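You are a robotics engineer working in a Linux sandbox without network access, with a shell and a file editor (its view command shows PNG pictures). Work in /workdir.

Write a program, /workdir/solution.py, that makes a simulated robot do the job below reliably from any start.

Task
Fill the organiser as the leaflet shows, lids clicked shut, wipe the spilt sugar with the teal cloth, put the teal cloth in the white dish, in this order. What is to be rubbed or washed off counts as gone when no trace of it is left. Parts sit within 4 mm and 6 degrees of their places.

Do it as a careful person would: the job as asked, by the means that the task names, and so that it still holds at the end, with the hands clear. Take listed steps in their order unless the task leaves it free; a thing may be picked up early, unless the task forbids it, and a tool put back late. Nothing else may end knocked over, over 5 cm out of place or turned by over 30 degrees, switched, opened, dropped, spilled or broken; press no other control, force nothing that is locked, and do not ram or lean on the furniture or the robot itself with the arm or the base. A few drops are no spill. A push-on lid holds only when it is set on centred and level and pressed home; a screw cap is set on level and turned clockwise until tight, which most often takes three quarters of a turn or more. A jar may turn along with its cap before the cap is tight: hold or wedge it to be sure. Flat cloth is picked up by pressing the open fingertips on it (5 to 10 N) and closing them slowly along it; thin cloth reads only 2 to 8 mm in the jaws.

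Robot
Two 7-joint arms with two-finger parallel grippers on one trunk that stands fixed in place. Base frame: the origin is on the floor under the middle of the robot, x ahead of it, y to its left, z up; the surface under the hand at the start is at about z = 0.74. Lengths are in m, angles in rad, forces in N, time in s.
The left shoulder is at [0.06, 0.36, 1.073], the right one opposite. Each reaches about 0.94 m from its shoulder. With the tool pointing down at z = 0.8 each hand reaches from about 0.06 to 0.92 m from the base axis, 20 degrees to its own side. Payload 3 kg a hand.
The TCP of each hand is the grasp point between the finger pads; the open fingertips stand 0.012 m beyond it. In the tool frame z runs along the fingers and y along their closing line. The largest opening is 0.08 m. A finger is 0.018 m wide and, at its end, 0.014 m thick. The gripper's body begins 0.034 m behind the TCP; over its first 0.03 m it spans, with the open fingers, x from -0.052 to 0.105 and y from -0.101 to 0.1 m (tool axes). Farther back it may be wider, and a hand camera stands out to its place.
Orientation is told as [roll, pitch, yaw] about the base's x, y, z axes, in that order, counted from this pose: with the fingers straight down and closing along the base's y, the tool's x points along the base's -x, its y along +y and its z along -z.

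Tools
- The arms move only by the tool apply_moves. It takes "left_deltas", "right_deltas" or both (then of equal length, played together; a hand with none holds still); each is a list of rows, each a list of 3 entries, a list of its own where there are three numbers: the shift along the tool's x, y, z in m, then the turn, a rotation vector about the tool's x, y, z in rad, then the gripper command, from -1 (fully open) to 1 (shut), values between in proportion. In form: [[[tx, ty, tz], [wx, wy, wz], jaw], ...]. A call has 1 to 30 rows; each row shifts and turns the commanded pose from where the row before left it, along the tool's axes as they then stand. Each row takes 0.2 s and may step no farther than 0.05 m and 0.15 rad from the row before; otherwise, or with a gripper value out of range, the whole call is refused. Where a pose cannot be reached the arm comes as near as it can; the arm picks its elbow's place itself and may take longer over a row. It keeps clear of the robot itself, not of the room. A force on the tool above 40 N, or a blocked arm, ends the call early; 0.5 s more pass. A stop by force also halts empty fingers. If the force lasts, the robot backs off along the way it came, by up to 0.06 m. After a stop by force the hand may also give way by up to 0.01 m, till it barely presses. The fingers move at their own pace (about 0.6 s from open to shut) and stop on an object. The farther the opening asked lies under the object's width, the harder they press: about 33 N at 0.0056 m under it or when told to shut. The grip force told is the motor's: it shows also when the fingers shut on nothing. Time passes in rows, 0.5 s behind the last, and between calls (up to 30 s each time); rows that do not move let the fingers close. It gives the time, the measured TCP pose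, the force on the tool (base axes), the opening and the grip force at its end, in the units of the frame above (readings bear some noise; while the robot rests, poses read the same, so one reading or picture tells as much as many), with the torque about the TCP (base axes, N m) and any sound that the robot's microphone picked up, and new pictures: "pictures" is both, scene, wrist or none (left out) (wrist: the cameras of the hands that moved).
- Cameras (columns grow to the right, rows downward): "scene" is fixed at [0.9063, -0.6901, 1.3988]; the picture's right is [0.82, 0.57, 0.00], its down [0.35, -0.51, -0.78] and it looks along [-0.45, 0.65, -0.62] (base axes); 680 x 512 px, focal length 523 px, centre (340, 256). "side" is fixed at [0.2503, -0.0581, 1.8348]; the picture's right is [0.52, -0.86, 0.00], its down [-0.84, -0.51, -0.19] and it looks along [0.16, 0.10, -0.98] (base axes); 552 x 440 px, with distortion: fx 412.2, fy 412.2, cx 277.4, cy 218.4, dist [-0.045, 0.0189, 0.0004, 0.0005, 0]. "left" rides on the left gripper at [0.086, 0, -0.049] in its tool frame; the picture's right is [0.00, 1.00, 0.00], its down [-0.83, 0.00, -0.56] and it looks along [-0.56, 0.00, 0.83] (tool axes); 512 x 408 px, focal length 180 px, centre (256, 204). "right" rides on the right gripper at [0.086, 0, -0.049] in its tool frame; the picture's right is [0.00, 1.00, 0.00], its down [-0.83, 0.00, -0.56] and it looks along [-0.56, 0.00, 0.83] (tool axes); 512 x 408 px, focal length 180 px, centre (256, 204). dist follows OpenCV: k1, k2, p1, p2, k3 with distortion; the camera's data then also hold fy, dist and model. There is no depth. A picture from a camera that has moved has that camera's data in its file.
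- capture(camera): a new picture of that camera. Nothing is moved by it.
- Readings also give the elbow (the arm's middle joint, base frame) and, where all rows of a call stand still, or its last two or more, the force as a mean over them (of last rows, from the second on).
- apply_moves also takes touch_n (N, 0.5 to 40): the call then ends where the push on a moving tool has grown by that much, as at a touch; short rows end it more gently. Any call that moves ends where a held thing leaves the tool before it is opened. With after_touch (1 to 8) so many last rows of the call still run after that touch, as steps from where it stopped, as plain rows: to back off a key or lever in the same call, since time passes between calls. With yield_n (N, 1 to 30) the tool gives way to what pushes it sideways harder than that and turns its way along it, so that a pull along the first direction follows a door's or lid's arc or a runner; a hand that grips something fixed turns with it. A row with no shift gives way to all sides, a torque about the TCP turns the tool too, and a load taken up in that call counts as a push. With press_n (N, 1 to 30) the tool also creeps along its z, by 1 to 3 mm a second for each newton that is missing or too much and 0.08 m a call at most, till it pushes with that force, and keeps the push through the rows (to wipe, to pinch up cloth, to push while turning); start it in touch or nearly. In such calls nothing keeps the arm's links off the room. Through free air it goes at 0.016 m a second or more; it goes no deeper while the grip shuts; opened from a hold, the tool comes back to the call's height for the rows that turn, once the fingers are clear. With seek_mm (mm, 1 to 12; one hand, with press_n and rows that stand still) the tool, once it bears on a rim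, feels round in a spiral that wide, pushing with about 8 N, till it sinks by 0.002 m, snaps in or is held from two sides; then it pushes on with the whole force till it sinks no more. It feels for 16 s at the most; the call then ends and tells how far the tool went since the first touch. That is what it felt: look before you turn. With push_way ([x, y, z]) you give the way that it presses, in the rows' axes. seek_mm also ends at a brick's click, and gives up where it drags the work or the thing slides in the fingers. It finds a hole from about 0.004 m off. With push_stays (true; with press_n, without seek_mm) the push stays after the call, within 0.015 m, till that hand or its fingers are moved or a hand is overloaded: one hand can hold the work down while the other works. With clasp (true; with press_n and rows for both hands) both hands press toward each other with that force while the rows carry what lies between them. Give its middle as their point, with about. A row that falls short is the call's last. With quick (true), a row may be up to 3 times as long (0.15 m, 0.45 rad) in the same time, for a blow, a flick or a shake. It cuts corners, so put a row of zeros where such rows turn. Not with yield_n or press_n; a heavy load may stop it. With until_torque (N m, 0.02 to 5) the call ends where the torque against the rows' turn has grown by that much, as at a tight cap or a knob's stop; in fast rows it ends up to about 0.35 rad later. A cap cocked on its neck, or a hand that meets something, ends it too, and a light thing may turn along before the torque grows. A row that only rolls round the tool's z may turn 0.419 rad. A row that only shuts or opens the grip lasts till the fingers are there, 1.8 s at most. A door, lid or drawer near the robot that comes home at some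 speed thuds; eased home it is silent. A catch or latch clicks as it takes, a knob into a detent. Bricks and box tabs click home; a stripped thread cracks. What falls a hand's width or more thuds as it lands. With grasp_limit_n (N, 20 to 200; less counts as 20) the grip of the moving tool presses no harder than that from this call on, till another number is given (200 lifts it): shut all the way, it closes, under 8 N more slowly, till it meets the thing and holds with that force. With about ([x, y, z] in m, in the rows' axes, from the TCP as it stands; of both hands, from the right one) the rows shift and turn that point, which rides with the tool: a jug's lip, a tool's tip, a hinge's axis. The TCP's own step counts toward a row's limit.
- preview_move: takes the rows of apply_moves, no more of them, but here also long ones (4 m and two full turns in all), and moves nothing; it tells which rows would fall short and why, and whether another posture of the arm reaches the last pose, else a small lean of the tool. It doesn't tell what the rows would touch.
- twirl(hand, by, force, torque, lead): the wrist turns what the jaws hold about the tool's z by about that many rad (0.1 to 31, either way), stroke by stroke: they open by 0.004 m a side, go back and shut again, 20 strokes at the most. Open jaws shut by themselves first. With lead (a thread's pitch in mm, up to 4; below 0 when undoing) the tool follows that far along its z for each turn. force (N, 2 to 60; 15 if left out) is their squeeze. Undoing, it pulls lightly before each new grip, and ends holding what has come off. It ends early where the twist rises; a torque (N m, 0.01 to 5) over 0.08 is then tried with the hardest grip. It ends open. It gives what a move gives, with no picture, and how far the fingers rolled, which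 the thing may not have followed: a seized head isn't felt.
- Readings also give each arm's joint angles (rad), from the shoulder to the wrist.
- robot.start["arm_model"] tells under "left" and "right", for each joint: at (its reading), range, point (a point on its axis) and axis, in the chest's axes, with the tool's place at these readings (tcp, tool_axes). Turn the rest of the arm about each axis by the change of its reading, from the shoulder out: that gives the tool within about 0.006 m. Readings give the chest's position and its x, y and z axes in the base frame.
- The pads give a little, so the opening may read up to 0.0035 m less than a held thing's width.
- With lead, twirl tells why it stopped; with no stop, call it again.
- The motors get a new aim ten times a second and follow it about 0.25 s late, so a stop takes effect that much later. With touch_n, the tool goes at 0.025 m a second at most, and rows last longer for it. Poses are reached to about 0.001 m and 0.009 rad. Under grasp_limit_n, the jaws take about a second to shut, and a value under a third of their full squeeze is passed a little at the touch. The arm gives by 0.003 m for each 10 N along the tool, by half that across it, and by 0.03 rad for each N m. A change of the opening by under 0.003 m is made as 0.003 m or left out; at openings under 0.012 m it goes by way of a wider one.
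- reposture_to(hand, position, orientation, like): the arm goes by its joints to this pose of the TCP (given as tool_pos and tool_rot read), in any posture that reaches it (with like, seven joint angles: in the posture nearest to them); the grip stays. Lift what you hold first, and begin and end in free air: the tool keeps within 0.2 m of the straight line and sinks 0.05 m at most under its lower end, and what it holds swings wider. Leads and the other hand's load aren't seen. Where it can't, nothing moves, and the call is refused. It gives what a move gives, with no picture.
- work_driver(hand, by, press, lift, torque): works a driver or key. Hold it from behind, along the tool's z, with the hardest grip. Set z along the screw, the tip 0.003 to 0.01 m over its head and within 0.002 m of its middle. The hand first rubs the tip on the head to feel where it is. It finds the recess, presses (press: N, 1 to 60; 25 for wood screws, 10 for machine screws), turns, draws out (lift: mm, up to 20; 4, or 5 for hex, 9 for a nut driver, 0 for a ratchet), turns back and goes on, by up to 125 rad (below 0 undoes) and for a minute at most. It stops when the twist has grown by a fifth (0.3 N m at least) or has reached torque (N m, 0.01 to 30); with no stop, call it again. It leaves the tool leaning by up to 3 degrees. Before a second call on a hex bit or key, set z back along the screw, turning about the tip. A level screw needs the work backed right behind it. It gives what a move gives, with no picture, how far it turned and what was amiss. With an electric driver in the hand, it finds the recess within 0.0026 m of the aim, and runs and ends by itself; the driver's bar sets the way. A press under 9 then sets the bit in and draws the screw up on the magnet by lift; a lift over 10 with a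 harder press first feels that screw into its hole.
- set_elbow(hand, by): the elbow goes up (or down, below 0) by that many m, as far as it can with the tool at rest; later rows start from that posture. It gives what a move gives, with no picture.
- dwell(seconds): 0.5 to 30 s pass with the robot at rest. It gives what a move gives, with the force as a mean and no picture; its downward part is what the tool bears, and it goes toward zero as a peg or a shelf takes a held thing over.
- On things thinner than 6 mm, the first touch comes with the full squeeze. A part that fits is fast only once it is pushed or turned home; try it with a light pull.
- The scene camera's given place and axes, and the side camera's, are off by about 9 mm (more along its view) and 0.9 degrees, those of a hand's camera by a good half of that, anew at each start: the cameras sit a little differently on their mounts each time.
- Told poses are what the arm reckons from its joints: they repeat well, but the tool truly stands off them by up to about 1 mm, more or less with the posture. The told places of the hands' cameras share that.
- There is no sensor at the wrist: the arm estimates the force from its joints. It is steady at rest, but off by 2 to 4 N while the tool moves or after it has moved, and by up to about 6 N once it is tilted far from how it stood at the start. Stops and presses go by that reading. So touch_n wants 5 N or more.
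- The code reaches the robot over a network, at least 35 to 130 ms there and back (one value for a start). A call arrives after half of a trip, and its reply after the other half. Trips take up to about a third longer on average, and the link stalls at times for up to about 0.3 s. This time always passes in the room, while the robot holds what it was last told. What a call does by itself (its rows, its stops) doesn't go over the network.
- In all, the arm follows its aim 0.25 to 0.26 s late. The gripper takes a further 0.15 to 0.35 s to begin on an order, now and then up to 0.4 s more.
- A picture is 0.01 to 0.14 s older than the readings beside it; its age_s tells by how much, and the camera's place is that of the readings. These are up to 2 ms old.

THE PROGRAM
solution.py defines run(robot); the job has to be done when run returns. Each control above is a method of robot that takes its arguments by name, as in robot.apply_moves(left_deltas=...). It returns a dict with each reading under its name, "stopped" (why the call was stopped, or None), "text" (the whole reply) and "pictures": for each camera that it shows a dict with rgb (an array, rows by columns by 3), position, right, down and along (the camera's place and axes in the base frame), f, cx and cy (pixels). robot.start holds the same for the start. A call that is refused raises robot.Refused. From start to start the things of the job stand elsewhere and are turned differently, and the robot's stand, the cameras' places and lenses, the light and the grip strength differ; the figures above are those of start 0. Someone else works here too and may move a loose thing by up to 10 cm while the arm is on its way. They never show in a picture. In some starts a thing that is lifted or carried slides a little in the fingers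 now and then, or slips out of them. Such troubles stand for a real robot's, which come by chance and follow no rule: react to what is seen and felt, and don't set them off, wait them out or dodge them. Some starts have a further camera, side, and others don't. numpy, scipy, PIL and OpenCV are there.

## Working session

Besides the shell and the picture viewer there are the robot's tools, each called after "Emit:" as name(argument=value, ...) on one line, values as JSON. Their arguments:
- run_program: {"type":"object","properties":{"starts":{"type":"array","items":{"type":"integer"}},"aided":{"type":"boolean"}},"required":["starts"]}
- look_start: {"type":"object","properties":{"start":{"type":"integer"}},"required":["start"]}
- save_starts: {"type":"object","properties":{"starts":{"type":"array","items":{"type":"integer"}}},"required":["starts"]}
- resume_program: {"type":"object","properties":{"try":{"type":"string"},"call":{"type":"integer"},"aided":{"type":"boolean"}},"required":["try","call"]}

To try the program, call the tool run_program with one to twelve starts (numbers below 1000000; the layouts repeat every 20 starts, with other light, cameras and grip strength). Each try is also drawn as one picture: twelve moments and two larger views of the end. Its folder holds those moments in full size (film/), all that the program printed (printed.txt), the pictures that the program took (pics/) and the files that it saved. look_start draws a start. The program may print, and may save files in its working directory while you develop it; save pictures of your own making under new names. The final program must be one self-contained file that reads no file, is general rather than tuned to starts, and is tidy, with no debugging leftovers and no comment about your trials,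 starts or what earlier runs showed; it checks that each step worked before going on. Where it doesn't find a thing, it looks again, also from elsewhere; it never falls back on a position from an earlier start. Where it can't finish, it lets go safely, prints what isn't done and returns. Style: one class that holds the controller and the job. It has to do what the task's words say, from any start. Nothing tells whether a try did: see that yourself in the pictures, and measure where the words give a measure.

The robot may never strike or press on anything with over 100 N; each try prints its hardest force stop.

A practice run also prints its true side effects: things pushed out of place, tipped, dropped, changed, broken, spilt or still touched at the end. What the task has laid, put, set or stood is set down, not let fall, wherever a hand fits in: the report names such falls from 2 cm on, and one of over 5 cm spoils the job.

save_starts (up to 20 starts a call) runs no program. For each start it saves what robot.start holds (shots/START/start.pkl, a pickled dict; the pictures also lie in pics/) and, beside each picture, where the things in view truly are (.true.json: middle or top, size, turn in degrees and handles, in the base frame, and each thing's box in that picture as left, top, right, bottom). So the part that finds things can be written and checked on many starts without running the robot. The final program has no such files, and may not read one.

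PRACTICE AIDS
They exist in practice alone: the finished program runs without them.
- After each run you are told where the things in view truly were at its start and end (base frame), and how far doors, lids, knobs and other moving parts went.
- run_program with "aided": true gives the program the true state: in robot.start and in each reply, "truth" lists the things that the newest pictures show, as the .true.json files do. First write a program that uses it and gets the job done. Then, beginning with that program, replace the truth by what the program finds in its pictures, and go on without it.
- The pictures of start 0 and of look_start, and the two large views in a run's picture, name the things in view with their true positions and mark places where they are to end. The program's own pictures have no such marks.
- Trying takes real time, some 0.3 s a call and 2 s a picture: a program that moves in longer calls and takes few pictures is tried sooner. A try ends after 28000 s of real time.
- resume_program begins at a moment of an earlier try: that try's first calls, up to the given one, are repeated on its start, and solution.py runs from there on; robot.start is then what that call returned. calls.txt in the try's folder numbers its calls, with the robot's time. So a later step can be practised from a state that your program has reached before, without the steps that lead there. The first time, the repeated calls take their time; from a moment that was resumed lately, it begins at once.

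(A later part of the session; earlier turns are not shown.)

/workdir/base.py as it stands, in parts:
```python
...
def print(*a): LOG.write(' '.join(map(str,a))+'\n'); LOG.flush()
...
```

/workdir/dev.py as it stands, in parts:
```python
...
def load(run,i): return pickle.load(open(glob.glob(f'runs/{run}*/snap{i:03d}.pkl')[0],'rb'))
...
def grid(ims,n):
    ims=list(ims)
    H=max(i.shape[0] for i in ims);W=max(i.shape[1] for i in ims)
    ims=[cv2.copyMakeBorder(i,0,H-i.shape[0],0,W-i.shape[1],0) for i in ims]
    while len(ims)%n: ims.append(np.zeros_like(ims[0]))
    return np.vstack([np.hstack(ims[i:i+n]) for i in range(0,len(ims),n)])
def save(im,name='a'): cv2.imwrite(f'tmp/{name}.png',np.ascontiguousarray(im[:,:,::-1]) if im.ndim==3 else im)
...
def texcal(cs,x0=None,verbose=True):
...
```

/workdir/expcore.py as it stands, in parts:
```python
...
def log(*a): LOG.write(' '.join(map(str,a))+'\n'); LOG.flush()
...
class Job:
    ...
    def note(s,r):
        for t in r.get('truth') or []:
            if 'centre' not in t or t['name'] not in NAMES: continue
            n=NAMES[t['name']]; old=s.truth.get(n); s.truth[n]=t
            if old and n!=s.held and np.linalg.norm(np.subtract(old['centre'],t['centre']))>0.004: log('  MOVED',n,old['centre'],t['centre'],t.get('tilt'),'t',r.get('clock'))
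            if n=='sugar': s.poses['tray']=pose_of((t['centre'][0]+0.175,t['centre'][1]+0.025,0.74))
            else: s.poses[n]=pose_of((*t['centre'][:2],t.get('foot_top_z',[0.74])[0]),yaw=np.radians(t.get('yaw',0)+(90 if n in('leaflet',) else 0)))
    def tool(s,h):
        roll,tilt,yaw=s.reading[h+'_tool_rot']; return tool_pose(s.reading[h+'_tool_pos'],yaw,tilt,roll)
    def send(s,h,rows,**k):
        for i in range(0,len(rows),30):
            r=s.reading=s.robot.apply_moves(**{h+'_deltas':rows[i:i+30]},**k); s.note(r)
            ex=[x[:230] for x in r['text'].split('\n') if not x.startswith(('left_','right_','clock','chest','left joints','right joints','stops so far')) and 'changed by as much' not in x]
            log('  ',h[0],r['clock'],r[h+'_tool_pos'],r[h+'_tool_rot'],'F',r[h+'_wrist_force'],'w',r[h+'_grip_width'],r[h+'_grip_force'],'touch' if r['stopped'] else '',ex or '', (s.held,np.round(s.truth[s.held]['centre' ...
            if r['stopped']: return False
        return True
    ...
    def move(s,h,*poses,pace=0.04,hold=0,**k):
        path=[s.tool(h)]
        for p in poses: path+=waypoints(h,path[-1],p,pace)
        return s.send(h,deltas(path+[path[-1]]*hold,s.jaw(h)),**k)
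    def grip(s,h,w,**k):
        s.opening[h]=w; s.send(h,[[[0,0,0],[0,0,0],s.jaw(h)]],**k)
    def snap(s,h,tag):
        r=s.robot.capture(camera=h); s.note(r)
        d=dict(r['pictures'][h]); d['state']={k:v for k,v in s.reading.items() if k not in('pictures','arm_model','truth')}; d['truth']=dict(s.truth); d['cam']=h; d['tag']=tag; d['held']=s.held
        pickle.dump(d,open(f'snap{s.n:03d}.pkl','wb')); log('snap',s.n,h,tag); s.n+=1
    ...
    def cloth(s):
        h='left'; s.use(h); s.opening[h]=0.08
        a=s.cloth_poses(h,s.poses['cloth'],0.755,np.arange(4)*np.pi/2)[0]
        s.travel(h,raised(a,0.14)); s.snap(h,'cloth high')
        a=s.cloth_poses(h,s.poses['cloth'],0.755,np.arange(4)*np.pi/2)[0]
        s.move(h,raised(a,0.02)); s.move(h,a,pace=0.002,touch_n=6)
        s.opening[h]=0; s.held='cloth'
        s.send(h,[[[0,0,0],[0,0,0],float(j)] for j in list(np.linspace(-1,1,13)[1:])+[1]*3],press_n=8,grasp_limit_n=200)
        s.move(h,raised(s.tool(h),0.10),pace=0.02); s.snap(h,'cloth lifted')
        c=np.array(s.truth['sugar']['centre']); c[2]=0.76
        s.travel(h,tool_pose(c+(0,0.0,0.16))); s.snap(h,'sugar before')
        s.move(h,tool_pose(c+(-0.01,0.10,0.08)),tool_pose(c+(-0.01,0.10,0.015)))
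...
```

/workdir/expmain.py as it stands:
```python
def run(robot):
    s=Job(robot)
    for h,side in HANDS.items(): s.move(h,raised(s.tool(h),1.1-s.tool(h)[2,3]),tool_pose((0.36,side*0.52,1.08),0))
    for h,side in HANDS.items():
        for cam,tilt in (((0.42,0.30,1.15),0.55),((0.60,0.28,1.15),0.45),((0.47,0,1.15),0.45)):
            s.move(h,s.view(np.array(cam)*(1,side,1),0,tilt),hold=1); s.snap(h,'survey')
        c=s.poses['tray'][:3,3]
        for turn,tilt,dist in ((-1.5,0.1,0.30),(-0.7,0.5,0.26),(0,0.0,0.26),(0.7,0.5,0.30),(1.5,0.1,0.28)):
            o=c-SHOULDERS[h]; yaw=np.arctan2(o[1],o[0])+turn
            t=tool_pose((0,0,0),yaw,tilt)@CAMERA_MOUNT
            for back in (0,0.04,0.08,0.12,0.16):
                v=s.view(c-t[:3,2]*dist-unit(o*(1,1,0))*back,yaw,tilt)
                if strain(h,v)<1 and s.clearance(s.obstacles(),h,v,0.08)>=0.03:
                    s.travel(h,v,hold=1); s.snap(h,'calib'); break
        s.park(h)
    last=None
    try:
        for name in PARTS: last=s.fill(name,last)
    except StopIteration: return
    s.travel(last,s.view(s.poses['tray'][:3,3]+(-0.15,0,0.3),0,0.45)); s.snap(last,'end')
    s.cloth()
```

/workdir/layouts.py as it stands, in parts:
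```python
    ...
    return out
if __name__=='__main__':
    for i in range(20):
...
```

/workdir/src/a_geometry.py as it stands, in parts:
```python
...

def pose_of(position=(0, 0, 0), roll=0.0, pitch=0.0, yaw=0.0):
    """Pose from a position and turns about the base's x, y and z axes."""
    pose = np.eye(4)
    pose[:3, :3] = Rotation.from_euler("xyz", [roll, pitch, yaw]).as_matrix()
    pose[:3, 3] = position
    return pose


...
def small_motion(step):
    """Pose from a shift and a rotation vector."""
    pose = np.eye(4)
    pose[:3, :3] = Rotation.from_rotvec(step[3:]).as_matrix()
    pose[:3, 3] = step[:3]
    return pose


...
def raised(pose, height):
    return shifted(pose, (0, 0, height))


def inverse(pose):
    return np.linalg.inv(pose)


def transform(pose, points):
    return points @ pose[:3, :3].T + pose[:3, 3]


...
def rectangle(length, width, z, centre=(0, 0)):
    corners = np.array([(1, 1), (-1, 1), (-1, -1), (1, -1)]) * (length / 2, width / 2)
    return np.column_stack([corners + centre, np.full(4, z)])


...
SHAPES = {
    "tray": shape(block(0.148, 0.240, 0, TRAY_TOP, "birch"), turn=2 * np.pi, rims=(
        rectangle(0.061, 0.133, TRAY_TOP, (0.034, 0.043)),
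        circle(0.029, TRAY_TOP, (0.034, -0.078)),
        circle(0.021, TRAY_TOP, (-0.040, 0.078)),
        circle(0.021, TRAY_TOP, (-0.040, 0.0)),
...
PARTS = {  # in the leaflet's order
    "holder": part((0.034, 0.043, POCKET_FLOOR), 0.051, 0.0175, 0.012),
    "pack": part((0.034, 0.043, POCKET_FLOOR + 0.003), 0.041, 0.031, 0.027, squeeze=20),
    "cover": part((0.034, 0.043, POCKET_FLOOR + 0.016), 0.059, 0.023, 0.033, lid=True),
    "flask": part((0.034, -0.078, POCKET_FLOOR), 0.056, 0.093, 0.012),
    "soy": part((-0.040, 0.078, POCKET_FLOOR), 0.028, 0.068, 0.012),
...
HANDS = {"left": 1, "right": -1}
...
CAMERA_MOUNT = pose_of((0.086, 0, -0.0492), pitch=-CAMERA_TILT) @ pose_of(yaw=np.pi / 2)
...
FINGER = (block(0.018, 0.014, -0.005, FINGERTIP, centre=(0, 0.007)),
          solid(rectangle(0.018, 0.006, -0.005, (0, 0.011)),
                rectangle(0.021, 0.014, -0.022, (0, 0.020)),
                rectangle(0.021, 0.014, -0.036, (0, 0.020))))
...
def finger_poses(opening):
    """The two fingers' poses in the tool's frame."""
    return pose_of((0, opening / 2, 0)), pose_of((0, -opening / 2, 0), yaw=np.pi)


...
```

```bash
cd /workdir && grep -E "STUCK" runs/017*/log.txt | sort -k2,2 -k5,5n | head -40; grep VAR runs/017*/log.txt | awk '{k=$2$3$4; n[k]++; w[k]=w[k]" "$6} END{for(k in n) print k,n[k],substr(w[k],1,110)}'; grep -c "passed its limit" runs/017*/log.txt
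```

```text
VAR cap (0, 0) 0.0146 0.0345 [ 0.    -0.008  0.   ] STUCK
VAR cap (0, 0) 0.0146 0.0345 [-0.     -0.008   0.0001] STUCK
VAR cap (0, 0) 0.0146 0.0345 [-0.    -0.008  0.   ] STUCK
VAR cap (0, 0) 0.0147 0.0345 [-0.001 -0.008  0.   ] STUCK
VAR cap (0, 0) 0.0148 0.0345 [-0.    -0.008  0.   ] STUCK
VAR cap (0, 0) 0.0148 0.0345 [-0.    -0.008  0.   ] STUCK
VAR cap (0, 0) 0.0148 0.0345 [-0.    -0.008  0.   ] STUCK
VAR cap (0, 0) 0.0148 0.0345 [-0.    -0.008  0.   ] STUCK
VAR cap (0, 0) 0.0148 0.0345 [-0.    -0.008  0.   ] STUCK
VAR cap (0, 0) 0.0148 0.0345 [-0.    -0.008 -0.   ] STUCK
VAR cap (0, 0) 0.0148 0.0345 [-0.001 -0.007 -0.   ] STUCK
VAR cap (0, 0) 0.0149 0.0345 [-0.    -0.008  0.   ] STUCK
VAR cap (0, 0) 0.0154 0.0345 [ 0.    -0.008 -0.   ] STUCK
VAR cap (0, 0) 0.0155 0.0345 [ 0.    -0.008  0.   ] STUCK
VAR cap (0, 0) 0.0156 0.0345 [-0.    -0.008 -0.   ] STUCK
VAR cap (0, 0) 0.0157 0.0345 [-0.    -0.008 -0.   ] STUCK
VAR cap (0, 0) 0.0166 0.0345 [ 0.    -0.008  0.   ] STUCK
VAR cap (0, 0) 0.0166 0.0345 [-0.    -0.008  0.   ] STUCK
VAR cap (0, 0) 0.0173 0.0345 [ 0.    -0.008 -0.   ] STUCK
VAR cap (0, 0) 0.0177 0.0345 [ 0.    -0.008  0.   ] STUCK
VAR cap (0, 0) 0.0178 0.0345 [-0.    -0.008  0.   ] STUCK
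VAR cap (0, 0) 0.0181 0.0345 [-0.    -0.008  0.   ] STUCK
VAR cap (0, 0) 0.0182 0.0345 [ 0.    -0.009  0.   ] STUCK
VAR cap (0, 0) 0.0183 0.0345 [ 0.0001 -0.008  -0.    ] STUCK
VAR cap (0, 0) 0.0193 0.0345 [-0.    -0.008 -0.   ] STUCK
VAR cap (0, 0) 0.0194 0.0345 [ 0.    -0.008  0.001] STUCK
VAR cap (0, 0) 0.0194 0.0345 [-0.    -0.008  0.   ] STUCK
VAR cap (0, 0) 0.0194 0.0345 [-0.    -0.008 -0.   ] STUCK
VAR cap (0, 0) 0.0197 0.0345 [-0.    -0.008  0.   ] STUCK
VAR cap (0, 0) 0.02 0.0345 [-0.    -0.008 -0.   ] STUCK
VAR cap (0, 0) 0.0202 0.0345 [-0.    -0.008 -0.   ] STUCK
VAR cap (0, 0) 0.0205 0.0345 [ 0.    -0.008  0.   ] STUCK
VAR cap (0, 0) 0.0205 0.0345 [ 0.    -0.008  0.   ] STUCK
VAR cap (0, 0) 0.0207 0.0345 [ 0.    -0.008  0.   ] STUCK
VAR cap (0, 0) 0.0208 0.0345 [-0.    -0.008  0.   ] STUCK
VAR cap (0, 0) 0.0209 0.0345 [-0.    -0.008  0.   ] STUCK
VAR cap (0, 0) 0.0212 0.0345 [ 0.    -0.008 -0.   ] STUCK
VAR cap (0, 0) 0.022 0.0345 [-0.    -0.008  0.   ] STUCK
VAR cap (0, 0) 0.0221 0.0345 [ 0.    -0.008  0.   ] STUCK
VAR cap (0, 0) 0.0224 0.0345 [-0.    -0.008  0.   ] STUCK
holder(0,0) 50  0.0504 0.0506 0.0504 0.0504 0.0504 0.0504 0.0504 0.0504 0.0504 0.0504 0.0504 0.0504 0.0504 0.0504 0.0504 0.05
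holder(0,-0.024) 50  0.003 0.0028 0.003 0.003 0.003 0.003 0.003 0.003 0.003 0.0025 0.003 0.003 0.003 0.003 0.003 0.003 0.003 0.003
cap(0,0) 70  0.0338 0.0338 0.034 0.034 0.034 0.034 0.034 0.034 0.034 0.034 0.034 0.0338 0.034 0.0338 0.034 0.034 0.0338 0.
flask(0,0) 20  0.0547 0.0547 0.0547 0.0547 0.0547 0.0547 0.0547 0.0547 0.0547 0.0545 0.0545 0.0545 0.0545 0.0552 0.055 0.055
pack(0,0) 20  0.0373 0.037 0.0373 0.0373 0.0373 0.0373 0.0373 0.0373 0.0373 0.037 0.037 0.0373 0.0373 0.037 0.0373 0.0373 0
holder(-0.06,0) 50  0.0 0.0025 0.003 0.003 0.003 0.003 0.003 0.003 0.003 0.003 0.003 0.003 0.003 0.003 0.003 0.003 0.003 0.003 0.
pot(0,0) 40  0.0329 0.0345 0.0345 0.0329 0.0338 0.0345 0.0345 0.0338 0.0345 0.0345 0.0338 0.0345 0.0338 0.0329 0.0329 0.03
soy(0,0) 30  0.0281 0.0281 0.0281 0.0281 0.0281 0.0281 0.0281 0.0278 0.0281 0.0278 0.0281 0.0278 0.0278 0.0278 0.0281 0.02
cover(0,0) 110  0.0591 0.0584 0.0591 0.0584 0.0591 0.0591 0.0587 0.0591 0.0587 0.0591 0.0587 0.0591 0.0591 0.0587 0.0591 0.05
11
```

```bash
cd /workdir && python - <<'EOF'
import re,glob
prev=None;L=[l.split() for l in open(glob.glob('runs/017*/log.txt')[0]) if l.startswith('VAR')]
last=None
for i,l in enumerate(L):
    k=' '.join(l[1:4]); st=l[-1]=='STUCK'
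    if (k,st)!=last: print(i,' '.join(l[1:]))
    last=(k,st)
print([ (l[4],l[5]) for l in L if l[1]=='cap'][:16])
EOF
grep "passed its limit" runs/017*/log.txt | cut -c1-130
```

```text
0 cover (0, 0) 0.037 0.0591 [0. 0. 0.]
6 cover (0, 0) 0.0441 0.0587 [ 0.0002 0.0041 -0. ] STUCK
7 cover (0, 0) 0.035 0.0591 [0. 0. 0.]
57 cover (0, 0) 0.0459 0.0584 [-0.0007 0.008 0. ] STUCK
58 cover (0, 0) 0.045 0.0587 [0. 0. 0.]
77 cover (0, 0) 0.0459 0.0584 [0.0007 0.0063 0. ] STUCK
78 cover (0, 0) 0.0446 0.0587 [0. 0. 0.]
86 cover (0, 0) 0.0435 0.0587 [-0.0008 0.0039 0. ] STUCK
87 cover (0, 0) 0.03 0.0591 [0. 0. 0.]
103 cover (0, 0) 0.04 0.0587 [0.0004 0.0031 0. ] STUCK
104 cover (0, 0) 0.0433 0.0587 [0. 0. 0.]
110 holder (0, 0) 0.0311 0.0504 [0. 0. 0.]
160 holder (0, -0.024) 0.0313 0.003 [0. 0. 0.]
161 holder (0, -0.024) 0.0355 0.0028 [-0.0001 0.004 0. ] STUCK
162 holder (0, -0.024) 0.033 0.003 [ 0.001 0. -0. ]
210 holder (-0.06, 0) 0.0454 0.0 [0. 0. 0.]
260 cap (0, 0) 0.0298 0.0338 [0. 0. 0.]
284 cap (0, 0) 0.0146 0.0345 [-0. -0.008 0.0001] STUCK
330 pot (0, 0) 0.0392 0.0329 [0. 0. 0.]
370 soy (0, 0) 0.0794 0.0281 [0. 0. 0.]
400 flask (0, 0) 0.1093 0.0547 [0. 0. 0.]
412 flask (0, 0) 0.106 0.0545 [ 0.0001 0.008 -0. ] STUCK
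420 pack (0, 0) 0.0437 0.0373 [0. 0. 0.]
[('0.0298', '0.0338'), ('0.028', '0.0338'), ('0.0247', '0.034'), ('0.0244', '0.034'), ('0.025', '0.034'), ('0.0238', '0.034'), ('0.0223', '0.034'), ('0.0249', '0.034'), ('0.0246', '0.034'), ('0.0222', '0.034'), ('0.0217', '0.034'), ('0.0253', '0.0338'), ('0.0225', '0.034'), ('0.0235', '0.0338'), ('0.0221', '0.034'), ('0.0222', '0.034')]
   l 979.9 [0.8331, 0.2022, 0.7853] [0.0, 0.0, 0.052] F [0.9, 0.2, 0.3] w 0.023 0.1 touch ['stopped in row 10 (left hand): the for
   r 1181.7 [0.4738, -0.1815, 0.7697] [0.0, 0.004, -0.004] F [-3.0, -0.2, 3.2] w 0.055 0.1 touch ['stopped in row 11 (right hand):
   r 1185.9 [0.4729, -0.182, 0.7675] [-0.003, 0.033, -0.002] F [-0.4, -0.6, 2.1] w 0.0547 0.1 touch ['stopped in row 2 (right hand
   r 1194.0 [0.4703, -0.1801, 0.7633] [-0.002, 0.068, 0.005] F [-2.2, 0.4, -0.5] w 0.055 0.1 touch ['stopped in row 2 (right hand)
   r 1202.3 [0.4715, -0.1805, 0.7636] [0.0, 0.024, 0.002] F [-1.0, 1.4, 5.1] w 0.055 0.0 touch ['stopped in row 3 (right hand): th
   r 1215.9 [0.4734, -0.1795, 0.7644] [-0.002, 0.018, 0.004] F [-0.8, 2.4, 3.9] w 0.0508 0.0 touch ['stopped in row 2 (right hand)
   r 1229.8 [0.4746, -0.1781, 0.7647] [-0.007, 0.016, 0.002] F [-0.5, 0.5, -0.3] w 0.0522 0.0 touch ['stopped in row 2 (right hand
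   r 1234.2 [0.4713, -0.1784, 0.7618] [-0.005, 0.031, 0.002] F [1.0, 1.9, 1.5] w 0.055 0.1 touch ['stopped in row 2 (right hand): 
   r 1246.8 [0.4726, -0.1769, 0.7617] [0.0, 0.018, 0.005] F [-0.8, -0.7, 6.0] w 0.0515 0.1 touch ['stopped in row 2 (right hand): 
   r 1260.7 [0.4719, -0.1751, 0.7601] [-0.002, 0.028, 0.004] F [-0.1, -0.6, 0.7] w 0.034 27.9 touch ['stopped in row 1 (right hand
   r 1267.7 [0.4738, -0.1754, 0.7608] [0.0, 0.005, 0.0] F [-1.6, 0.8, 1.2] w 0.0541 0.0 touch ['stopped in row 2 (right hand): the
```

```bash
cd /workdir && grep -A3 SHEAR runs/016*/log.txt | cut -c1-140 | sed -n 6,9p; cat > t1.py <<'EOF'
def run(robot):
    s=Job(robot); h='left'; s.opening[h]=0; s.held='cover'; s.snap(h,'start')
    a=s.tool(h)
    s.grip(h,0.066); s.snap(h,'open')
    s.move(h,raised(a,-0.005),pace=0.001,hold=1); s.snap(h,'down')
    s.move(h,raised(s.tool(h),-0.004),pace=0.001,hold=1); s.snap(h,'down')
    s.grip(h,0.071)
    s.move(h,raised(a,0.03),pace=0.01); s.snap(h,'up')
EOF
cat src/a_geometry.py expcore.py t1.py > solution.py
```

```text
SHEAR [0.0002 0.0071 0.0343]
  MOVED cover [0.61, 0.386, 0.763] [0.619, 0.388, 0.768] 13 t 275.5
   l 275.5 [0.6119, 0.3862, 0.7724] [0.019, 0.002, -1.384] F [1.0, 2.1, 7.9] w 0.08 0.1   
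  MOVED cover [0.619, 0.388, 0.768] [0.61, 0.386, 0.763] 3 t 277.4
```

Emit:
resume_program(try="012_start32", call=87, aided=true)

```text
start 32: the program ran to its end; ended at 139 s after 10 calls; force stops 0; side effects: or cover is still touched; picture: runs/018_start32/film.png
truly, at the start (base frame, m): tissue holder middle [0.792, 0.26, 0.755], turned 92.0 degrees; tissue pack middle [0.459, 0.079, 0.763], turned -76.0 degrees; peach flask middle [0.467, -0.044, 0.8], turned -146.0 degrees; soy sauce cruet middle [0.695, -0.164, 0.783], turned -39.0 degrees; vinegar cruet middle [0.397, -0.195, 0.783], turned -135.0 degrees; toothpick pot middle [0.559, -0.138, 0.77], turned 20.0 degrees; tissue cover middle [0.589, 0.34, 0.762], turned -78.0 degrees; toothpick cap middle [0.473, -0.182, 0.752], turned -87.0 degrees; teal cloth middle [0.428, 0.341, 0.745], its own corners [[0.374, 0.393, 0.741], [0.371, 0.387, 0.744], [0.371, 0.386, 0.746], [0.379, 0.391, 0.749]], 28% lying open; spilt sugar middle [0.445, 0.0, 0.74], turned 90.0 degrees; white dish top [0.519, -0.341, 0.743], turned 103.0 degrees; white dish middle [0.519, -0.341, 0.748], turned -77.0 degrees
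truly, at the end (base frame, m): tissue holder middle [0.646, 0.067, 0.774], turned 90.0 degrees; tissue pack middle [0.646, 0.068, 0.786], turned -90.0 degrees; peach flask middle [0.467, -0.044, 0.8], turned -146.0 degrees; soy sauce cruet middle [0.695, -0.164, 0.783], turned -39.0 degrees; vinegar cruet middle [0.397, -0.195, 0.783], turned -135.0 degrees; toothpick pot middle [0.559, -0.138, 0.77], turned 20.0 degrees; tissue cover middle [0.645, 0.067, 0.797], turned -90.0 degrees; toothpick cap middle [0.473, -0.182, 0.752], turned -87.0 degrees; teal cloth middle [0.428, 0.341, 0.745], its own corners [[0.374, 0.393, 0.741], [0.371, 0.387, 0.744], [0.371, 0.386, 0.746], [0.379, 0.391, 0.749]], 28% lying open; spilt sugar middle [0.445, 0.0, 0.74], turned 90.0 degrees; white dish top [0.519, -0.341, 0.743], turned 103.0 degrees; leaflet middle [0.901, -0.035, 0.873], turned -92.0 degrees; white dish middle [0.519, -0.341, 0.748], turned -77.0 degrees
```

```bash
cd /workdir && cut -c1-170 runs/018*/log.txt
```

```text
snap 0 left start
   l 130.8 [0.6547, 0.0675, 0.7961] [-0.002, 0.0, -1.571] F [3.0, 0.2, 1.3] w 0.0655 0.1   ('cover', array([-0.0027,  0.0005, -0.0111]), 2)
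snap 1 left open
   l 133.0 [0.6563, 0.0671, 0.7956] [-0.016, 0.0, -1.571] F [0.9, 2.8, 23.9] w 0.066 0.2   ('cover', array([-0.0033, -0.0001, -0.0116]), 0)
snap 2 left down
   l 135.0 [0.6565, 0.0671, 0.7954] [-0.019, 0.0, -1.571] F [-1.3, 4.3, 31.4] w 0.0665 1.5   ('cover', array([-0.0035, -0.0001, -0.0114]), 0)
snap 3 left down
   l 136.9 [0.6574, 0.0671, 0.7954] [-0.026, 0.0, -1.573] F [2.1, 0.6, 2.0] w 0.0706 0.1   ('cover', array([-0.0054, -0.0001, -0.0104]), 2)
  MOVED holder [0.653, 0.067, 0.762] [0.645, 0.067, 0.774] 1 t 138.4
  MOVED pack [0.652, 0.068, 0.774] [0.646, 0.068, 0.786] 1 t 138.4
   l 138.4 [0.6503, 0.0669, 0.809] [0.012, -0.003, -1.567] F [1.8, 0.8, -1.0] w 0.0708 0.1   ('cover', array([-0.0053,  0.0001, -0.012 ]), 1)
snap 4 left up
```

```bash
cd /workdir && cat > t1.py <<'EOF'
def run(robot):
    s=Job(robot); h='left'; s.opening[h]=0; s.held='cover'; s.note(robot.capture(camera=h))
    a=s.tool(h)
    s.grip(h,0.068)
    for y in (0.06,0.12,0.18,-0.06,-0.12,0):
        s.move(h,a@pose_of(yaw=y),hold=1)
    s.move(h,raised(a,0.03),pace=0.01); s.snap(h,'up')
EOF
cat src/a_geometry.py expcore.py t1.py > solution.py
```

```text
(no output)
```

Emit:
resume_program(try="012_start32", call=87, aided=true)

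```text
start 32: the program ran to its end; ended at 139 s after 10 calls; force stops 0; side effects: none; picture: runs/019_start32/film.png
truly, at the start (base frame, m): tissue holder middle [0.792, 0.26, 0.755], turned 92.0 degrees; tissue pack middle [0.459, 0.079, 0.763], turned -76.0 degrees; peach flask middle [0.467, -0.044, 0.8], turned -146.0 degrees; soy sauce cruet middle [0.695, -0.164, 0.783], turned -39.0 degrees; vinegar cruet middle [0.397, -0.195, 0.783], turned -135.0 degrees; toothpick pot middle [0.559, -0.138, 0.77], turned 20.0 degrees; tissue cover middle [0.589, 0.34, 0.762], turned -78.0 degrees; toothpick cap middle [0.473, -0.182, 0.752], turned -87.0 degrees; teal cloth middle [0.428, 0.341, 0.745], its own corners [[0.374, 0.393, 0.741], [0.371, 0.387, 0.744], [0.371, 0.386, 0.746], [0.379, 0.391, 0.749]], 28% lying open; spilt sugar middle [0.445, 0.0, 0.74], turned 90.0 degrees; white dish top [0.519, -0.341, 0.743], turned 103.0 degrees; white dish middle [0.519, -0.341, 0.748], turned -77.0 degrees
truly, at the end (base frame, m): tissue holder middle [0.654, 0.068, 0.761], turned 90.0 degrees; tissue pack middle [0.653, 0.069, 0.773], turned -90.0 degrees; peach flask middle [0.467, -0.044, 0.8], turned -146.0 degrees; soy sauce cruet middle [0.695, -0.164, 0.783], turned -39.0 degrees; vinegar cruet middle [0.397, -0.195, 0.783], turned -135.0 degrees; toothpick pot middle [0.559, -0.138, 0.77], turned 20.0 degrees; tissue cover middle [0.654, 0.068, 0.784], turned -90.0 degrees; toothpick cap middle [0.473, -0.182, 0.752], turned -87.0 degrees; teal cloth middle [0.428, 0.341, 0.745], its own corners [[0.374, 0.393, 0.741], [0.371, 0.387, 0.744], [0.371, 0.386, 0.746], [0.379, 0.391, 0.749]], 28% lying open; spilt sugar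 middle [0.445, 0.0, 0.74], turned 90.0 degrees; white dish top [0.519, -0.341, 0.743], turned 103.0 degrees; leaflet middle [0.901, -0.035, 0.873], turned -92.0 degrees; white dish middle [0.519, -0.341, 0.748], turned -77.0 degrees
```

```bash
cd /workdir && cut -c1-170 runs/019*/log.txt
```

```text
   l 130.6 [0.6547, 0.0676, 0.7961] [-0.002, 0.0, -1.571] F [3.2, 0.4, 1.1] w 0.0674 0.1   ('cover', array([-0.0027,  0.0004, -0.0101]), 3)
   l 131.7 [0.6553, 0.0666, 0.7956] [-0.014, -0.002, -1.611] F [1.1, 0.5, 15.2] w 0.0676 0.1   ('cover', array([-0.0033,  0.0014, -0.0106]), 3)
   l 132.8 [0.6529, 0.0677, 0.7883] [0.005, -0.002, -1.708] F [1.5, 0.2, -1.1] w 0.0679 0.1   ('cover', array([ 0.0011,  0.0003, -0.0043]), 0)
   l 133.8 [0.6538, 0.0673, 0.7954] [-0.002, 0.004, -1.749] F [0.7, 0.0, -2.6] w 0.0679 0.1   ('cover', array([ 0.0002,  0.0007, -0.0114]), 0)
   l 135.2 [0.6549, 0.0672, 0.7964] [-0.009, -0.003, -1.513] F [-0.2, 0.1, -0.9] w 0.0679 0.0   ('cover', array([-0.0009,  0.0008, -0.0124]), 0)
   l 136.2 [0.6551, 0.0671, 0.796] [-0.004, 0.0, -1.452] F [0.3, -0.1, -0.8] w 0.0679 0.1   ('cover', array([-0.0011,  0.0009, -0.012 ]), 0)
   l 137.3 [0.6542, 0.0671, 0.7966] [-0.004, 0.0, -1.571] F [1.2, -0.2, -0.8] w 0.0679 0.0   ('cover', array([-0.0002,  0.0009, -0.0126]), 0)
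   l 138.5 [0.6541, 0.0673, 0.8247] [-0.004, 0.0, -1.571] F [1.1, 1.0, -1.4] w 0.0679 0.0   ('cover', array([-0.0001,  0.0007, -0.0407]), 0)
snap 0 left up
```

```bash
cd /workdir
cat > mkcal.py <<'EOF'
import sys,os
from dev import *
for d in sorted(glob.glob('runs/01[012]_*')):
    S=[pickle.load(open(f,'rb')) for f in sorted(glob.glob(d+'/snap*.pkl'))[:16]]
    for h in ('left','right'):
        out=f'tmp/cal_{os.path.basename(d)}_{h}.npy'
        cs=[c for c in S if c['cam']==h and c['tag'] in('survey','calib')]
        if os.path.exists(out) or len(cs)<5: continue
        try: x=texcal(cs,verbose=False)
        except Exception as e: print(d,h,e); continue
        np.save(out,x); print(d,h,len(cs),np.round(x[:3]*1000,1),np.round(np.degrees(x[3:6]),2),round(x[6]*1000,2),[round(c['f'],1) for c in cs[:1]],cs[0]['cx'],cs[0]['cy'],cs[0].get('dist'),flush=True)
EOF
time python mkcal.py
```

```text
runs/010_start1 left 8 [-1.6  1.   0.1] [-0.13 -0.63  0.26] 1.03 [180.3] 256.0 204.0 None
runs/010_start1 right 8 [-5.6  1.2 -4.9] [-0.07 -0.12 -0.06] -0.04 [180.3] 256.0 204.0 None
runs/010_start2 left 8 [ 2.3  0.3 -5.7] [-0.05 -0.05  0.35] -0.61 [180.3] 256.0 204.0 None
runs/010_start2 right 8 [ 2.   1.5 -8.9] [ 0.17  0.36 -0.27] -0.54 [180.3] 256.0 204.0 None
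runs/011_start1 left 8 [-1.8  1.  -0.3] [-0.14 -0.62  0.38] 1.32 [180.3] 256.0 204.0 None
runs/011_start1 right 8 [-5.5  1.4 -6.1] [-0.04 -0.13  0.02] 0.12 [180.3] 256.0 204.0 None
runs/011_start10 left 8 [ 2.1  1.8 -9.3] [ 0.02 -0.75  0.24] 0.5 [180.3] 256.0 204.0 None
runs/011_start10 right 8 [ 2.6 -0.7 -9.9] [-0.27  0.11  0.09] 0.35 [180.3] 256.0 204.0 None
runs/011_start6 left 8 [3.4 1.5 7.9] [-0.09 -0.27 -0.2 ] 1.67 [180.3] 256.0 204.0 None
runs/011_start6 right 8 [-1.6 -3.4 -3.2] [-0.48  0.25  0.06] -0.27 [180.3] 256.0 204.0 None
runs/012_start23 left 8 [-1.8 -1.3 -3.6] [0.5  0.06 0.85] -0.11 [180.3] 256.0 204.0 None
runs/012_start23 right 8 [  8.1   2.2 -12.1] [ 0.05  0.35 -0.36] 0.99 [180.3] 256.0 204.0 None
runs/012_start24 left 8 [-1.4 -1.9  6.9] [-0.19  0.18  0.03] 0.08 [180.3] 256.0 204.0 None
runs/012_start24 right 8 [-0.  -2.3  0.1] [ 0.35 -0.06 -0.53] 0.69 [180.3] 256.0 204.0 None
runs/012_start25 left 8 [2.4 0.3 5.8] [ 0.09 -0.08 -0.22] -0.97 [180.3] 256.0 204.0 None
runs/012_start25 right 8 [-1.  -3.6 -3.3] [-0.23  0.74  0.56] -0.82 [180.3] 256.0 204.0 None
runs/012_start27 left 8 [-1.8  4.4 -7.1] [ 0.12 -0.71  0.02] 0.94 [180.3] 256.0 204.0 None
runs/012_start27 right 8 [-2.1  5.6 -2.4] [0.36 0.03 0.41] 0.4 [180.3] 256.0 204.0 None
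runs/012_start28 left 8 [  3.    1.4 -17.7] [ 0.32 -0.45  0.45] 0.27 [180.3] 256.0 204.0 None
runs/012_start28 right 8 [1.9 0.8 6.5] [-0.29  0.16  0.08] 0.84 [180.3] 256.0 204.0 None
runs/012_start29 left 8 [-0.  -1.4 -4.5] [ 0.32 -0.38  0.18] -0.4 [180.3] 256.0 204.0 None
runs/012_start29 right 8 [ 4.1 -1.  -9.6] [ 0.56 -0.17 -0.11] 0.47 [180.3] 256.0 204.0 None
runs/012_start31 left 8 [-1.2  2.6 -9.1] [ 0.04  0.31 -0.02] -0.54 [180.3] 256.0 204.0 None
runs/012_start31 right 8 [ 3.6 -2.2  3.4] [ 0.61 -0.25 -0.06] 0.53 [180.3] 256.0 204.0 None
runs/012_start32 left 8 [-1.8 -0.2 10.1] [0.68 0.13 0.57] 0.29 [180.3] 256.0 204.0 None
runs/012_start32 right 8 [  0.2  -0.6 -10. ] [-0.22  0.05 -0.2 ] 0.31 [180.3] 256.0 204.0 None
real	0m43.343s
user	0m43.556s
sys	0m2.297s
```

```bash
cd /workdir && cat > data.py <<'EOF'
import os,sys,glob,pickle,numpy as np,cv2
from dev import save,grid
NAMES={'tissue holder':'holder','tissue pack':'pack','tissue cover':'cover','peach flask':'flask','soy sauce cruet':'soy','vinegar cruet':'vinegar','toothpick pot':'pot','toothpick cap':'cap','teal cloth':'cloth','white dish':'dish','leaflet':'leaflet','spilt sugar':'sugar'}
RUNS=[os.path.basename(d) for d in sorted(glob.glob('runs/01[12]_*'))]+['010_start2']
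def snaps(run): return [pickle.load(open(f,'rb')) for f in sorted(glob.glob(f'runs/{run}/snap*.pkl'))]
def cal(run,h): return np.load(f'tmp/cal_{run}_{h}.npy')
EOF
python - <<'EOF'
from data import *
from dev import *
for run in RUNS[:7]:
    S=snaps(run)
    for h in ('left','right'):
        o=[]
        for c in [c for c in S if c['cam']==h][:40:3]:
            im=c['rgb'][:370].astype(float)+1; r,g,b=im[...,0],im[...,1],im[...,2]
            m=(b/r<0.5)&(g/r>0.6)&(g/r<0.92)&(r>40)
            w=np.median(im[m],0); o.append('%3d/%.2f/%.2f'%(w[0],w[1]/w[0],w[2]/w[0]))
        print(run[4:],h[0],' '.join(o[:9]))
ims=[]
for run in RUNS:
    S=snaps(run); ims.append(cv2.resize(S[2]['rgb'],None,fx=0.75,fy=0.75,interpolation=cv2.INTER_AREA))
save(grid(ims,4))
EOF
```

```text
start1 l 126/0.76/0.29 139/0.76/0.30 133/0.76/0.29 140/0.78/0.32 123/0.76/0.28 100/0.75/0.27 133/0.76/0.27 108/0.75/0.27 143/0.77/0.31
start1 r 137/0.74/0.29 130/0.74/0.26 136/0.74/0.27 132/0.74/0.27 136/0.74/0.31 108/0.74/0.27 134/0.77/0.33 146/0.75/0.30 134/0.75/0.31
start10 l 151/0.75/0.30 143/0.76/0.32 138/0.75/0.30 104/0.74/0.31 117/0.74/0.29
start10 r 114/0.72/0.29 136/0.71/0.25 126/0.69/0.25 134/0.70/0.26 137/0.69/0.25 129/0.69/0.24 150/0.71/0.27 152/0.70/0.26 126/0.70/0.25
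start6 l 143/0.76/0.28 149/0.74/0.29 154/0.75/0.30 153/0.75/0.28 151/0.74/0.30 146/0.75/0.32
start6 r 148/0.73/0.28 156/0.71/0.26 166/0.71/0.27 136/0.71/0.29 138/0.71/0.27  88/0.72/0.25 160/0.74/0.30 150/0.71/0.27 138/0.72/0.28
start23 l 161/0.78/0.30 162/0.78/0.30 161/0.78/0.30 149/0.75/0.27 164/0.77/0.29 153/0.78/0.33 160/0.78/0.29 162/0.76/0.27 145/0.77/0.32
start23 r 154/0.79/0.32 157/0.76/0.29 144/0.76/0.26 163/0.77/0.31 157/0.76/0.28 152/0.77/0.29 174/0.77/0.29 162/0.77/0.31 136/0.76/0.27
start24 l 151/0.80/0.32 135/0.79/0.34 137/0.80/0.32 146/0.80/0.35 154/0.78/0.31 104/0.78/0.30 153/0.80/0.33 144/0.79/0.33
start24 r 121/0.75/0.29 110/0.75/0.25 110/0.74/0.25 114/0.75/0.28 104/0.74/0.27  99/0.75/0.24 125/0.76/0.28 125/0.75/0.29  96/0.76/0.30
start25 l 140/0.76/0.27 137/0.75/0.29 145/0.76/0.29 130/0.77/0.32 133/0.74/0.27 132/0.74/0.25 154/0.75/0.25 140/0.73/0.27 134/0.75/0.25
start25 r 144/0.75/0.28 141/0.74/0.28 145/0.74/0.26 133/0.77/0.31 148/0.74/0.27 152/0.76/0.30
start27 l 168/0.73/0.27 138/0.71/0.25 158/0.72/0.27 134/0.72/0.23 129/0.71/0.25 126/0.72/0.23 149/0.72/0.24 142/0.71/0.24 110/0.74/0.25
start27 r 137/0.76/0.28 128/0.75/0.27 134/0.75/0.25 125/0.74/0.26 142/0.75/0.27 113/0.76/0.26 143/0.76/0.29 102/0.75/0.27 133/0.75/0.29
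```

View /workdir/tmp/a.png

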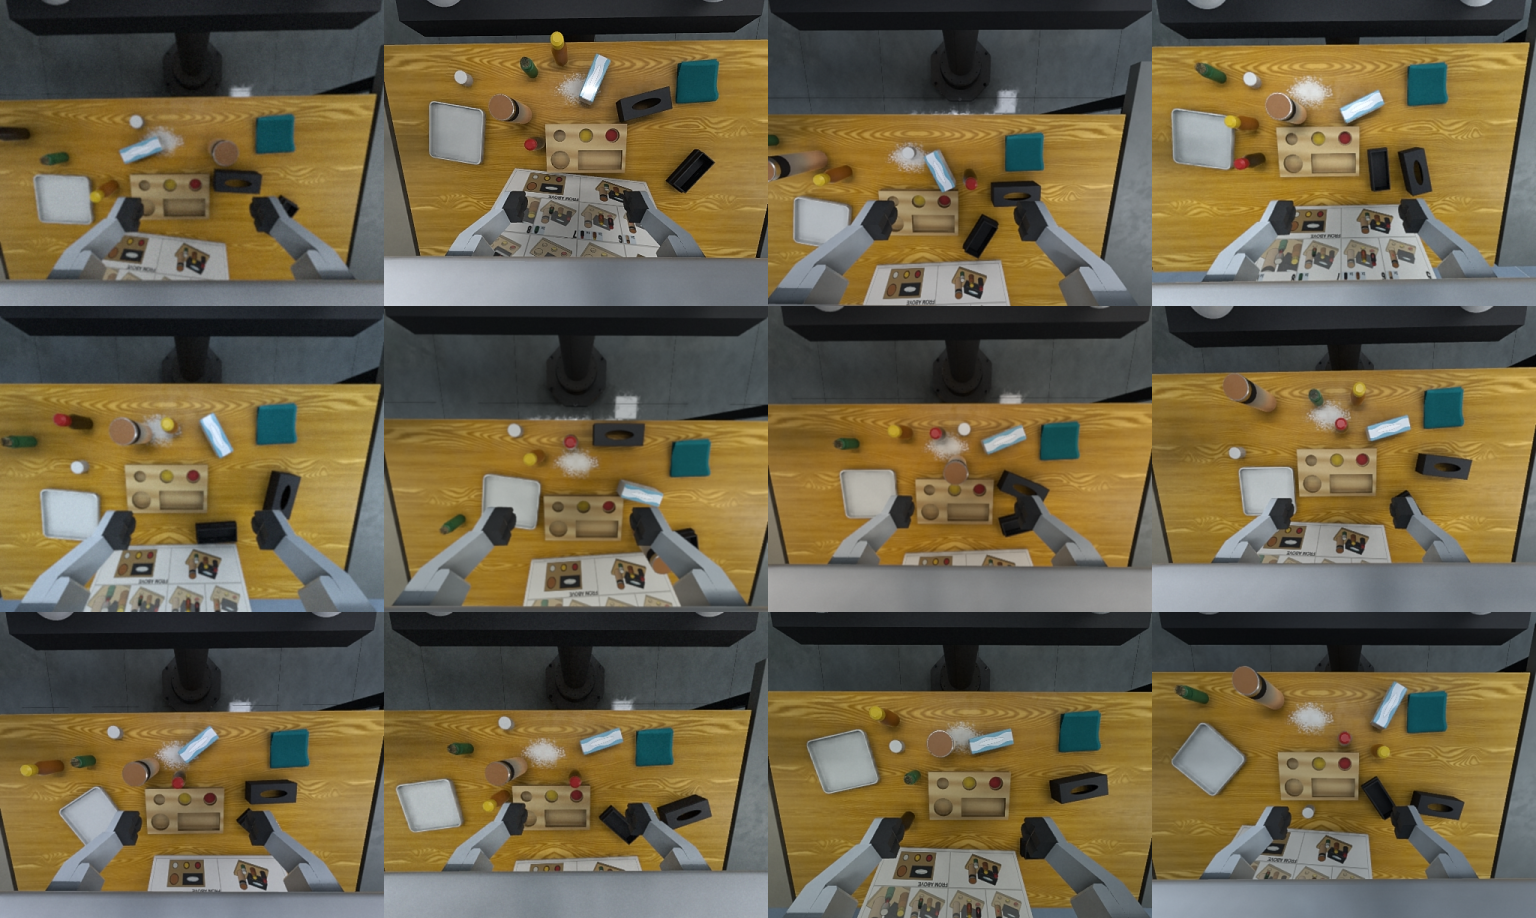

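```bash
cd /workdir && cat > colstat.py <<'EOF'
exec(open('src/a_geometry.py').read())
from data import *
def campose(c,x):
    R=np.stack([c['right'],c['down'],c['along']],1); P=np.eye(4); P[:3,:3]=Rotation.from_matrix(R).as_matrix(); P[:3,3]=c['position']
    return P,P@small_motion(x[:6])
def tposes(c):
    out={}
    for n,t in c['truth'].items():
        if n=='sugar': out['tray']=pose_of((t['centre'][0]+0.175,t['centre'][1]+0.025,0.74))
        elif t.get('tilt',0)<2: out[n]=pose_of((*t['centre'][:2],t.get('foot_top_z',[0.74])[0]),yaw=np.radians(t.get('yaw',0)+(90 if n=='leaflet' else 0)))
    return out
def pr(P,X):
    Y=transform(inverse(P),X); return np.column_stack([256+180.3*Y[:,0]/np.maximum(Y[:,2],1e-3)-0.5,204+180.3*Y[:,1]/np.maximum(Y[:,2],1e-3)-0.5]),Y[:,2]
if __name__=='__main__':
  D={}; rng=np.random.default_rng(0)
  for run in RUNS:
    S=snaps(run); W={}
    def wood(c):
        im=c['rgb'][:330].astype(float)+1; r,g,b=im[...,0],im[...,1],im[...,2]
        return np.median(im[(b/r<0.5)&(g/r>0.6)&(g/r<0.92)&(r>40)],0)
    for h in HANDS: W[h]=np.median([wood(c)/wood(c)[1] for c in S[:16] if c['cam']==h],0)
    for c in S:
        if 'cloth' in c['tag'] and c['tag']!='cloth high' or 'sugar' in c['tag'] or 'dish' in c['tag'] or 'lying' in c['tag']: continue
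        told,P=campose(c,cal(run,c['cam'])); T=tposes(c)
        if any(n not in T for n in PARTS) and c['tag']!='survey': continue
        if c['tag']=='survey': T={**tposes(S[15]),**T}
        lab=np.zeros((408,512),np.uint8); names=['other','wood','x']
        def fill(X,l,grow=0):
            q,z=pr(P,X)
            if z.min()<0.01: 
                q=q[z>0.01]; l='x'; grow=30
                if len(q)<3: return
            if l not in names: names.append(l)
            hull=cv2.convexHull(np.round(np.clip(q,-3000,3000)*16).astype(np.int32))
            cv2.fillConvexPoly(lab,hull,names.index(l),shift=4); cv2.polylines(lab,[hull],True,2,4+grow,shift=4)
        tr=T['tray'][:3,3]
        for x in np.arange(-0.29,0.25,0.05):
            for y in np.arange(-0.45,0.45,0.05):
                q,z=pr(P,rectangle(0.052,0.052,0,(x+0.025,y+0.025))+tr)
                if z.min()>0.02: cv2.fillConvexPoly(lab,cv2.convexHull(np.round(q).astype(np.int32)),1)
        fill(rectangle(0.11,0.16,0,(-0.175,-0.025))+tr,'x')
        fill(transform(T['tray'],SHAPES['tray'].solids[0].corners),'birch')
        for rim in SHAPES['tray'].rims[2:4]: fill(transform(T['tray'],rim),'x')
        L=[]
        for n,p in T.items():
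            if n=='tray': continue
            for s in SHAPES[n].solids:
                X=transform(p,s.corners); col=s.colour or 'x'
                if n in('leaflet','cap','dish'): col=n
                if n=='flask' and col=='black': col='band'
                L.append((-np.linalg.norm(X.mean(0)-P[:3,3])+(0.05 if n=='cover' and abs(p[2,3]-0.74)>0.005 else 0),X,col))
        for _,X,col in sorted(L,key=lambda x:x[0]): fill(X,col)
        tool=told@inverse(CAMERA_MOUNT)
        for f in finger_poses(c['state'][c['cam']+'_grip_width']):
            for s in FINGER: fill(transform(tool@f,s.corners),'x',12)
        lab[335:]=2
        gain=np.array([1.333,1,0.373])/W[c['cam']]*110/wood(c)[1]
        im=cv2.GaussianBlur(c['rgb'].astype(np.float32),(0,0),0.6)*gain
        for i,n in enumerate(names):
            if n in('x',): continue
            px=im[lab==i]
            if len(px)>20: D.setdefault(n,[]).append(px[rng.integers(len(px),size=min(60,len(px)//4))])
  D={n:np.vstack(v) for n,v in D.items()}; pickle.dump(D,open('tmp/col.pkl','wb'))
  for n,v in D.items(): print(n,len(v),np.percentile(v,[10,50,90],axis=0).round().astype(int).tolist())
EOF
time python colstat.py && python - <<'EOF'
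import pickle,numpy as np,cv2
from dev import save,grid
D=pickle.load(open('tmp/col.pkl','rb'))
ims=[]
for n,v in D.items():
    L=np.log(v+10); u=L[:,0]-L[:,1]; w=L[:,2]-L[:,1]; l=L.mean(1)
    im=np.full((400,260,3),128,np.uint8)
    X=np.clip((u+1.2)*100,0,259).astype(int); Y=np.clip((0.5-w)*100,0,199).astype(int); Z=np.clip(200+(5.7-l)*60,200,399).astype(int)
    k=np.random.permutation(len(v))[:3000]
    im[Y[k],X[k]]=np.clip(v[k]*1.3,0,255); im[Z[k],X[k]]=np.clip(v[k]*1.3,0,255)
    im[::50,::3]=160; im[::3,20::50]=160; im[:,0]=0; im[200]=0
    cv2.putText(im,n,(5,15),0,0.5,(255,255,255),1); ims.append(im)
save(grid(ims,6))
EOF
```

```text
other 37402 [[17, 18, 18], [83, 87, 59], [163, 140, 122]]
wood 38220 [[113, 84, 25], [147, 110, 39], [174, 134, 59]]
birch 35687 [[81, 65, 38], [132, 112, 76], [173, 152, 109]]
amber 23779 [[68, 40, 6], [88, 53, 16], [110, 71, 39]]
cap 19106 [[94, 85, 72], [143, 144, 139], [194, 197, 194]]
tissue 19689 [[80, 83, 72], [133, 157, 164], [208, 218, 221]]
black 32866 [[12, 11, 9], [27, 27, 26], [55, 56, 55]]
peach 27057 [[87, 71, 46], [113, 93, 68], [145, 118, 91]]
teal 23400 [[14, 56, 53], [19, 81, 85], [31, 100, 104]]
band 13851 [[16, 15, 13], [23, 21, 18], [32, 29, 26]]
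brown 17158 [[84, 64, 41], [120, 92, 61], [146, 113, 92]]
leaflet 18686 [[86, 75, 53], [155, 151, 141], [198, 197, 188]]
dark 24557 [[31, 22, 5], [43, 32, 16], [68, 54, 40]]
dish 23057 [[106, 101, 90], [166, 170, 165], [193, 199, 194]]
green 14192 [[29, 44, 21], [39, 57, 31], [52, 73, 44]]
yellow 16102 [[113, 91, 17], [154, 132, 35], [194, 169, 64]]
red 17849 [[84, 23, 17], [120, 36, 34], [158, 68, 67]]
real	0m12.935s
user	0m12.903s
sys	0m0.216s
```

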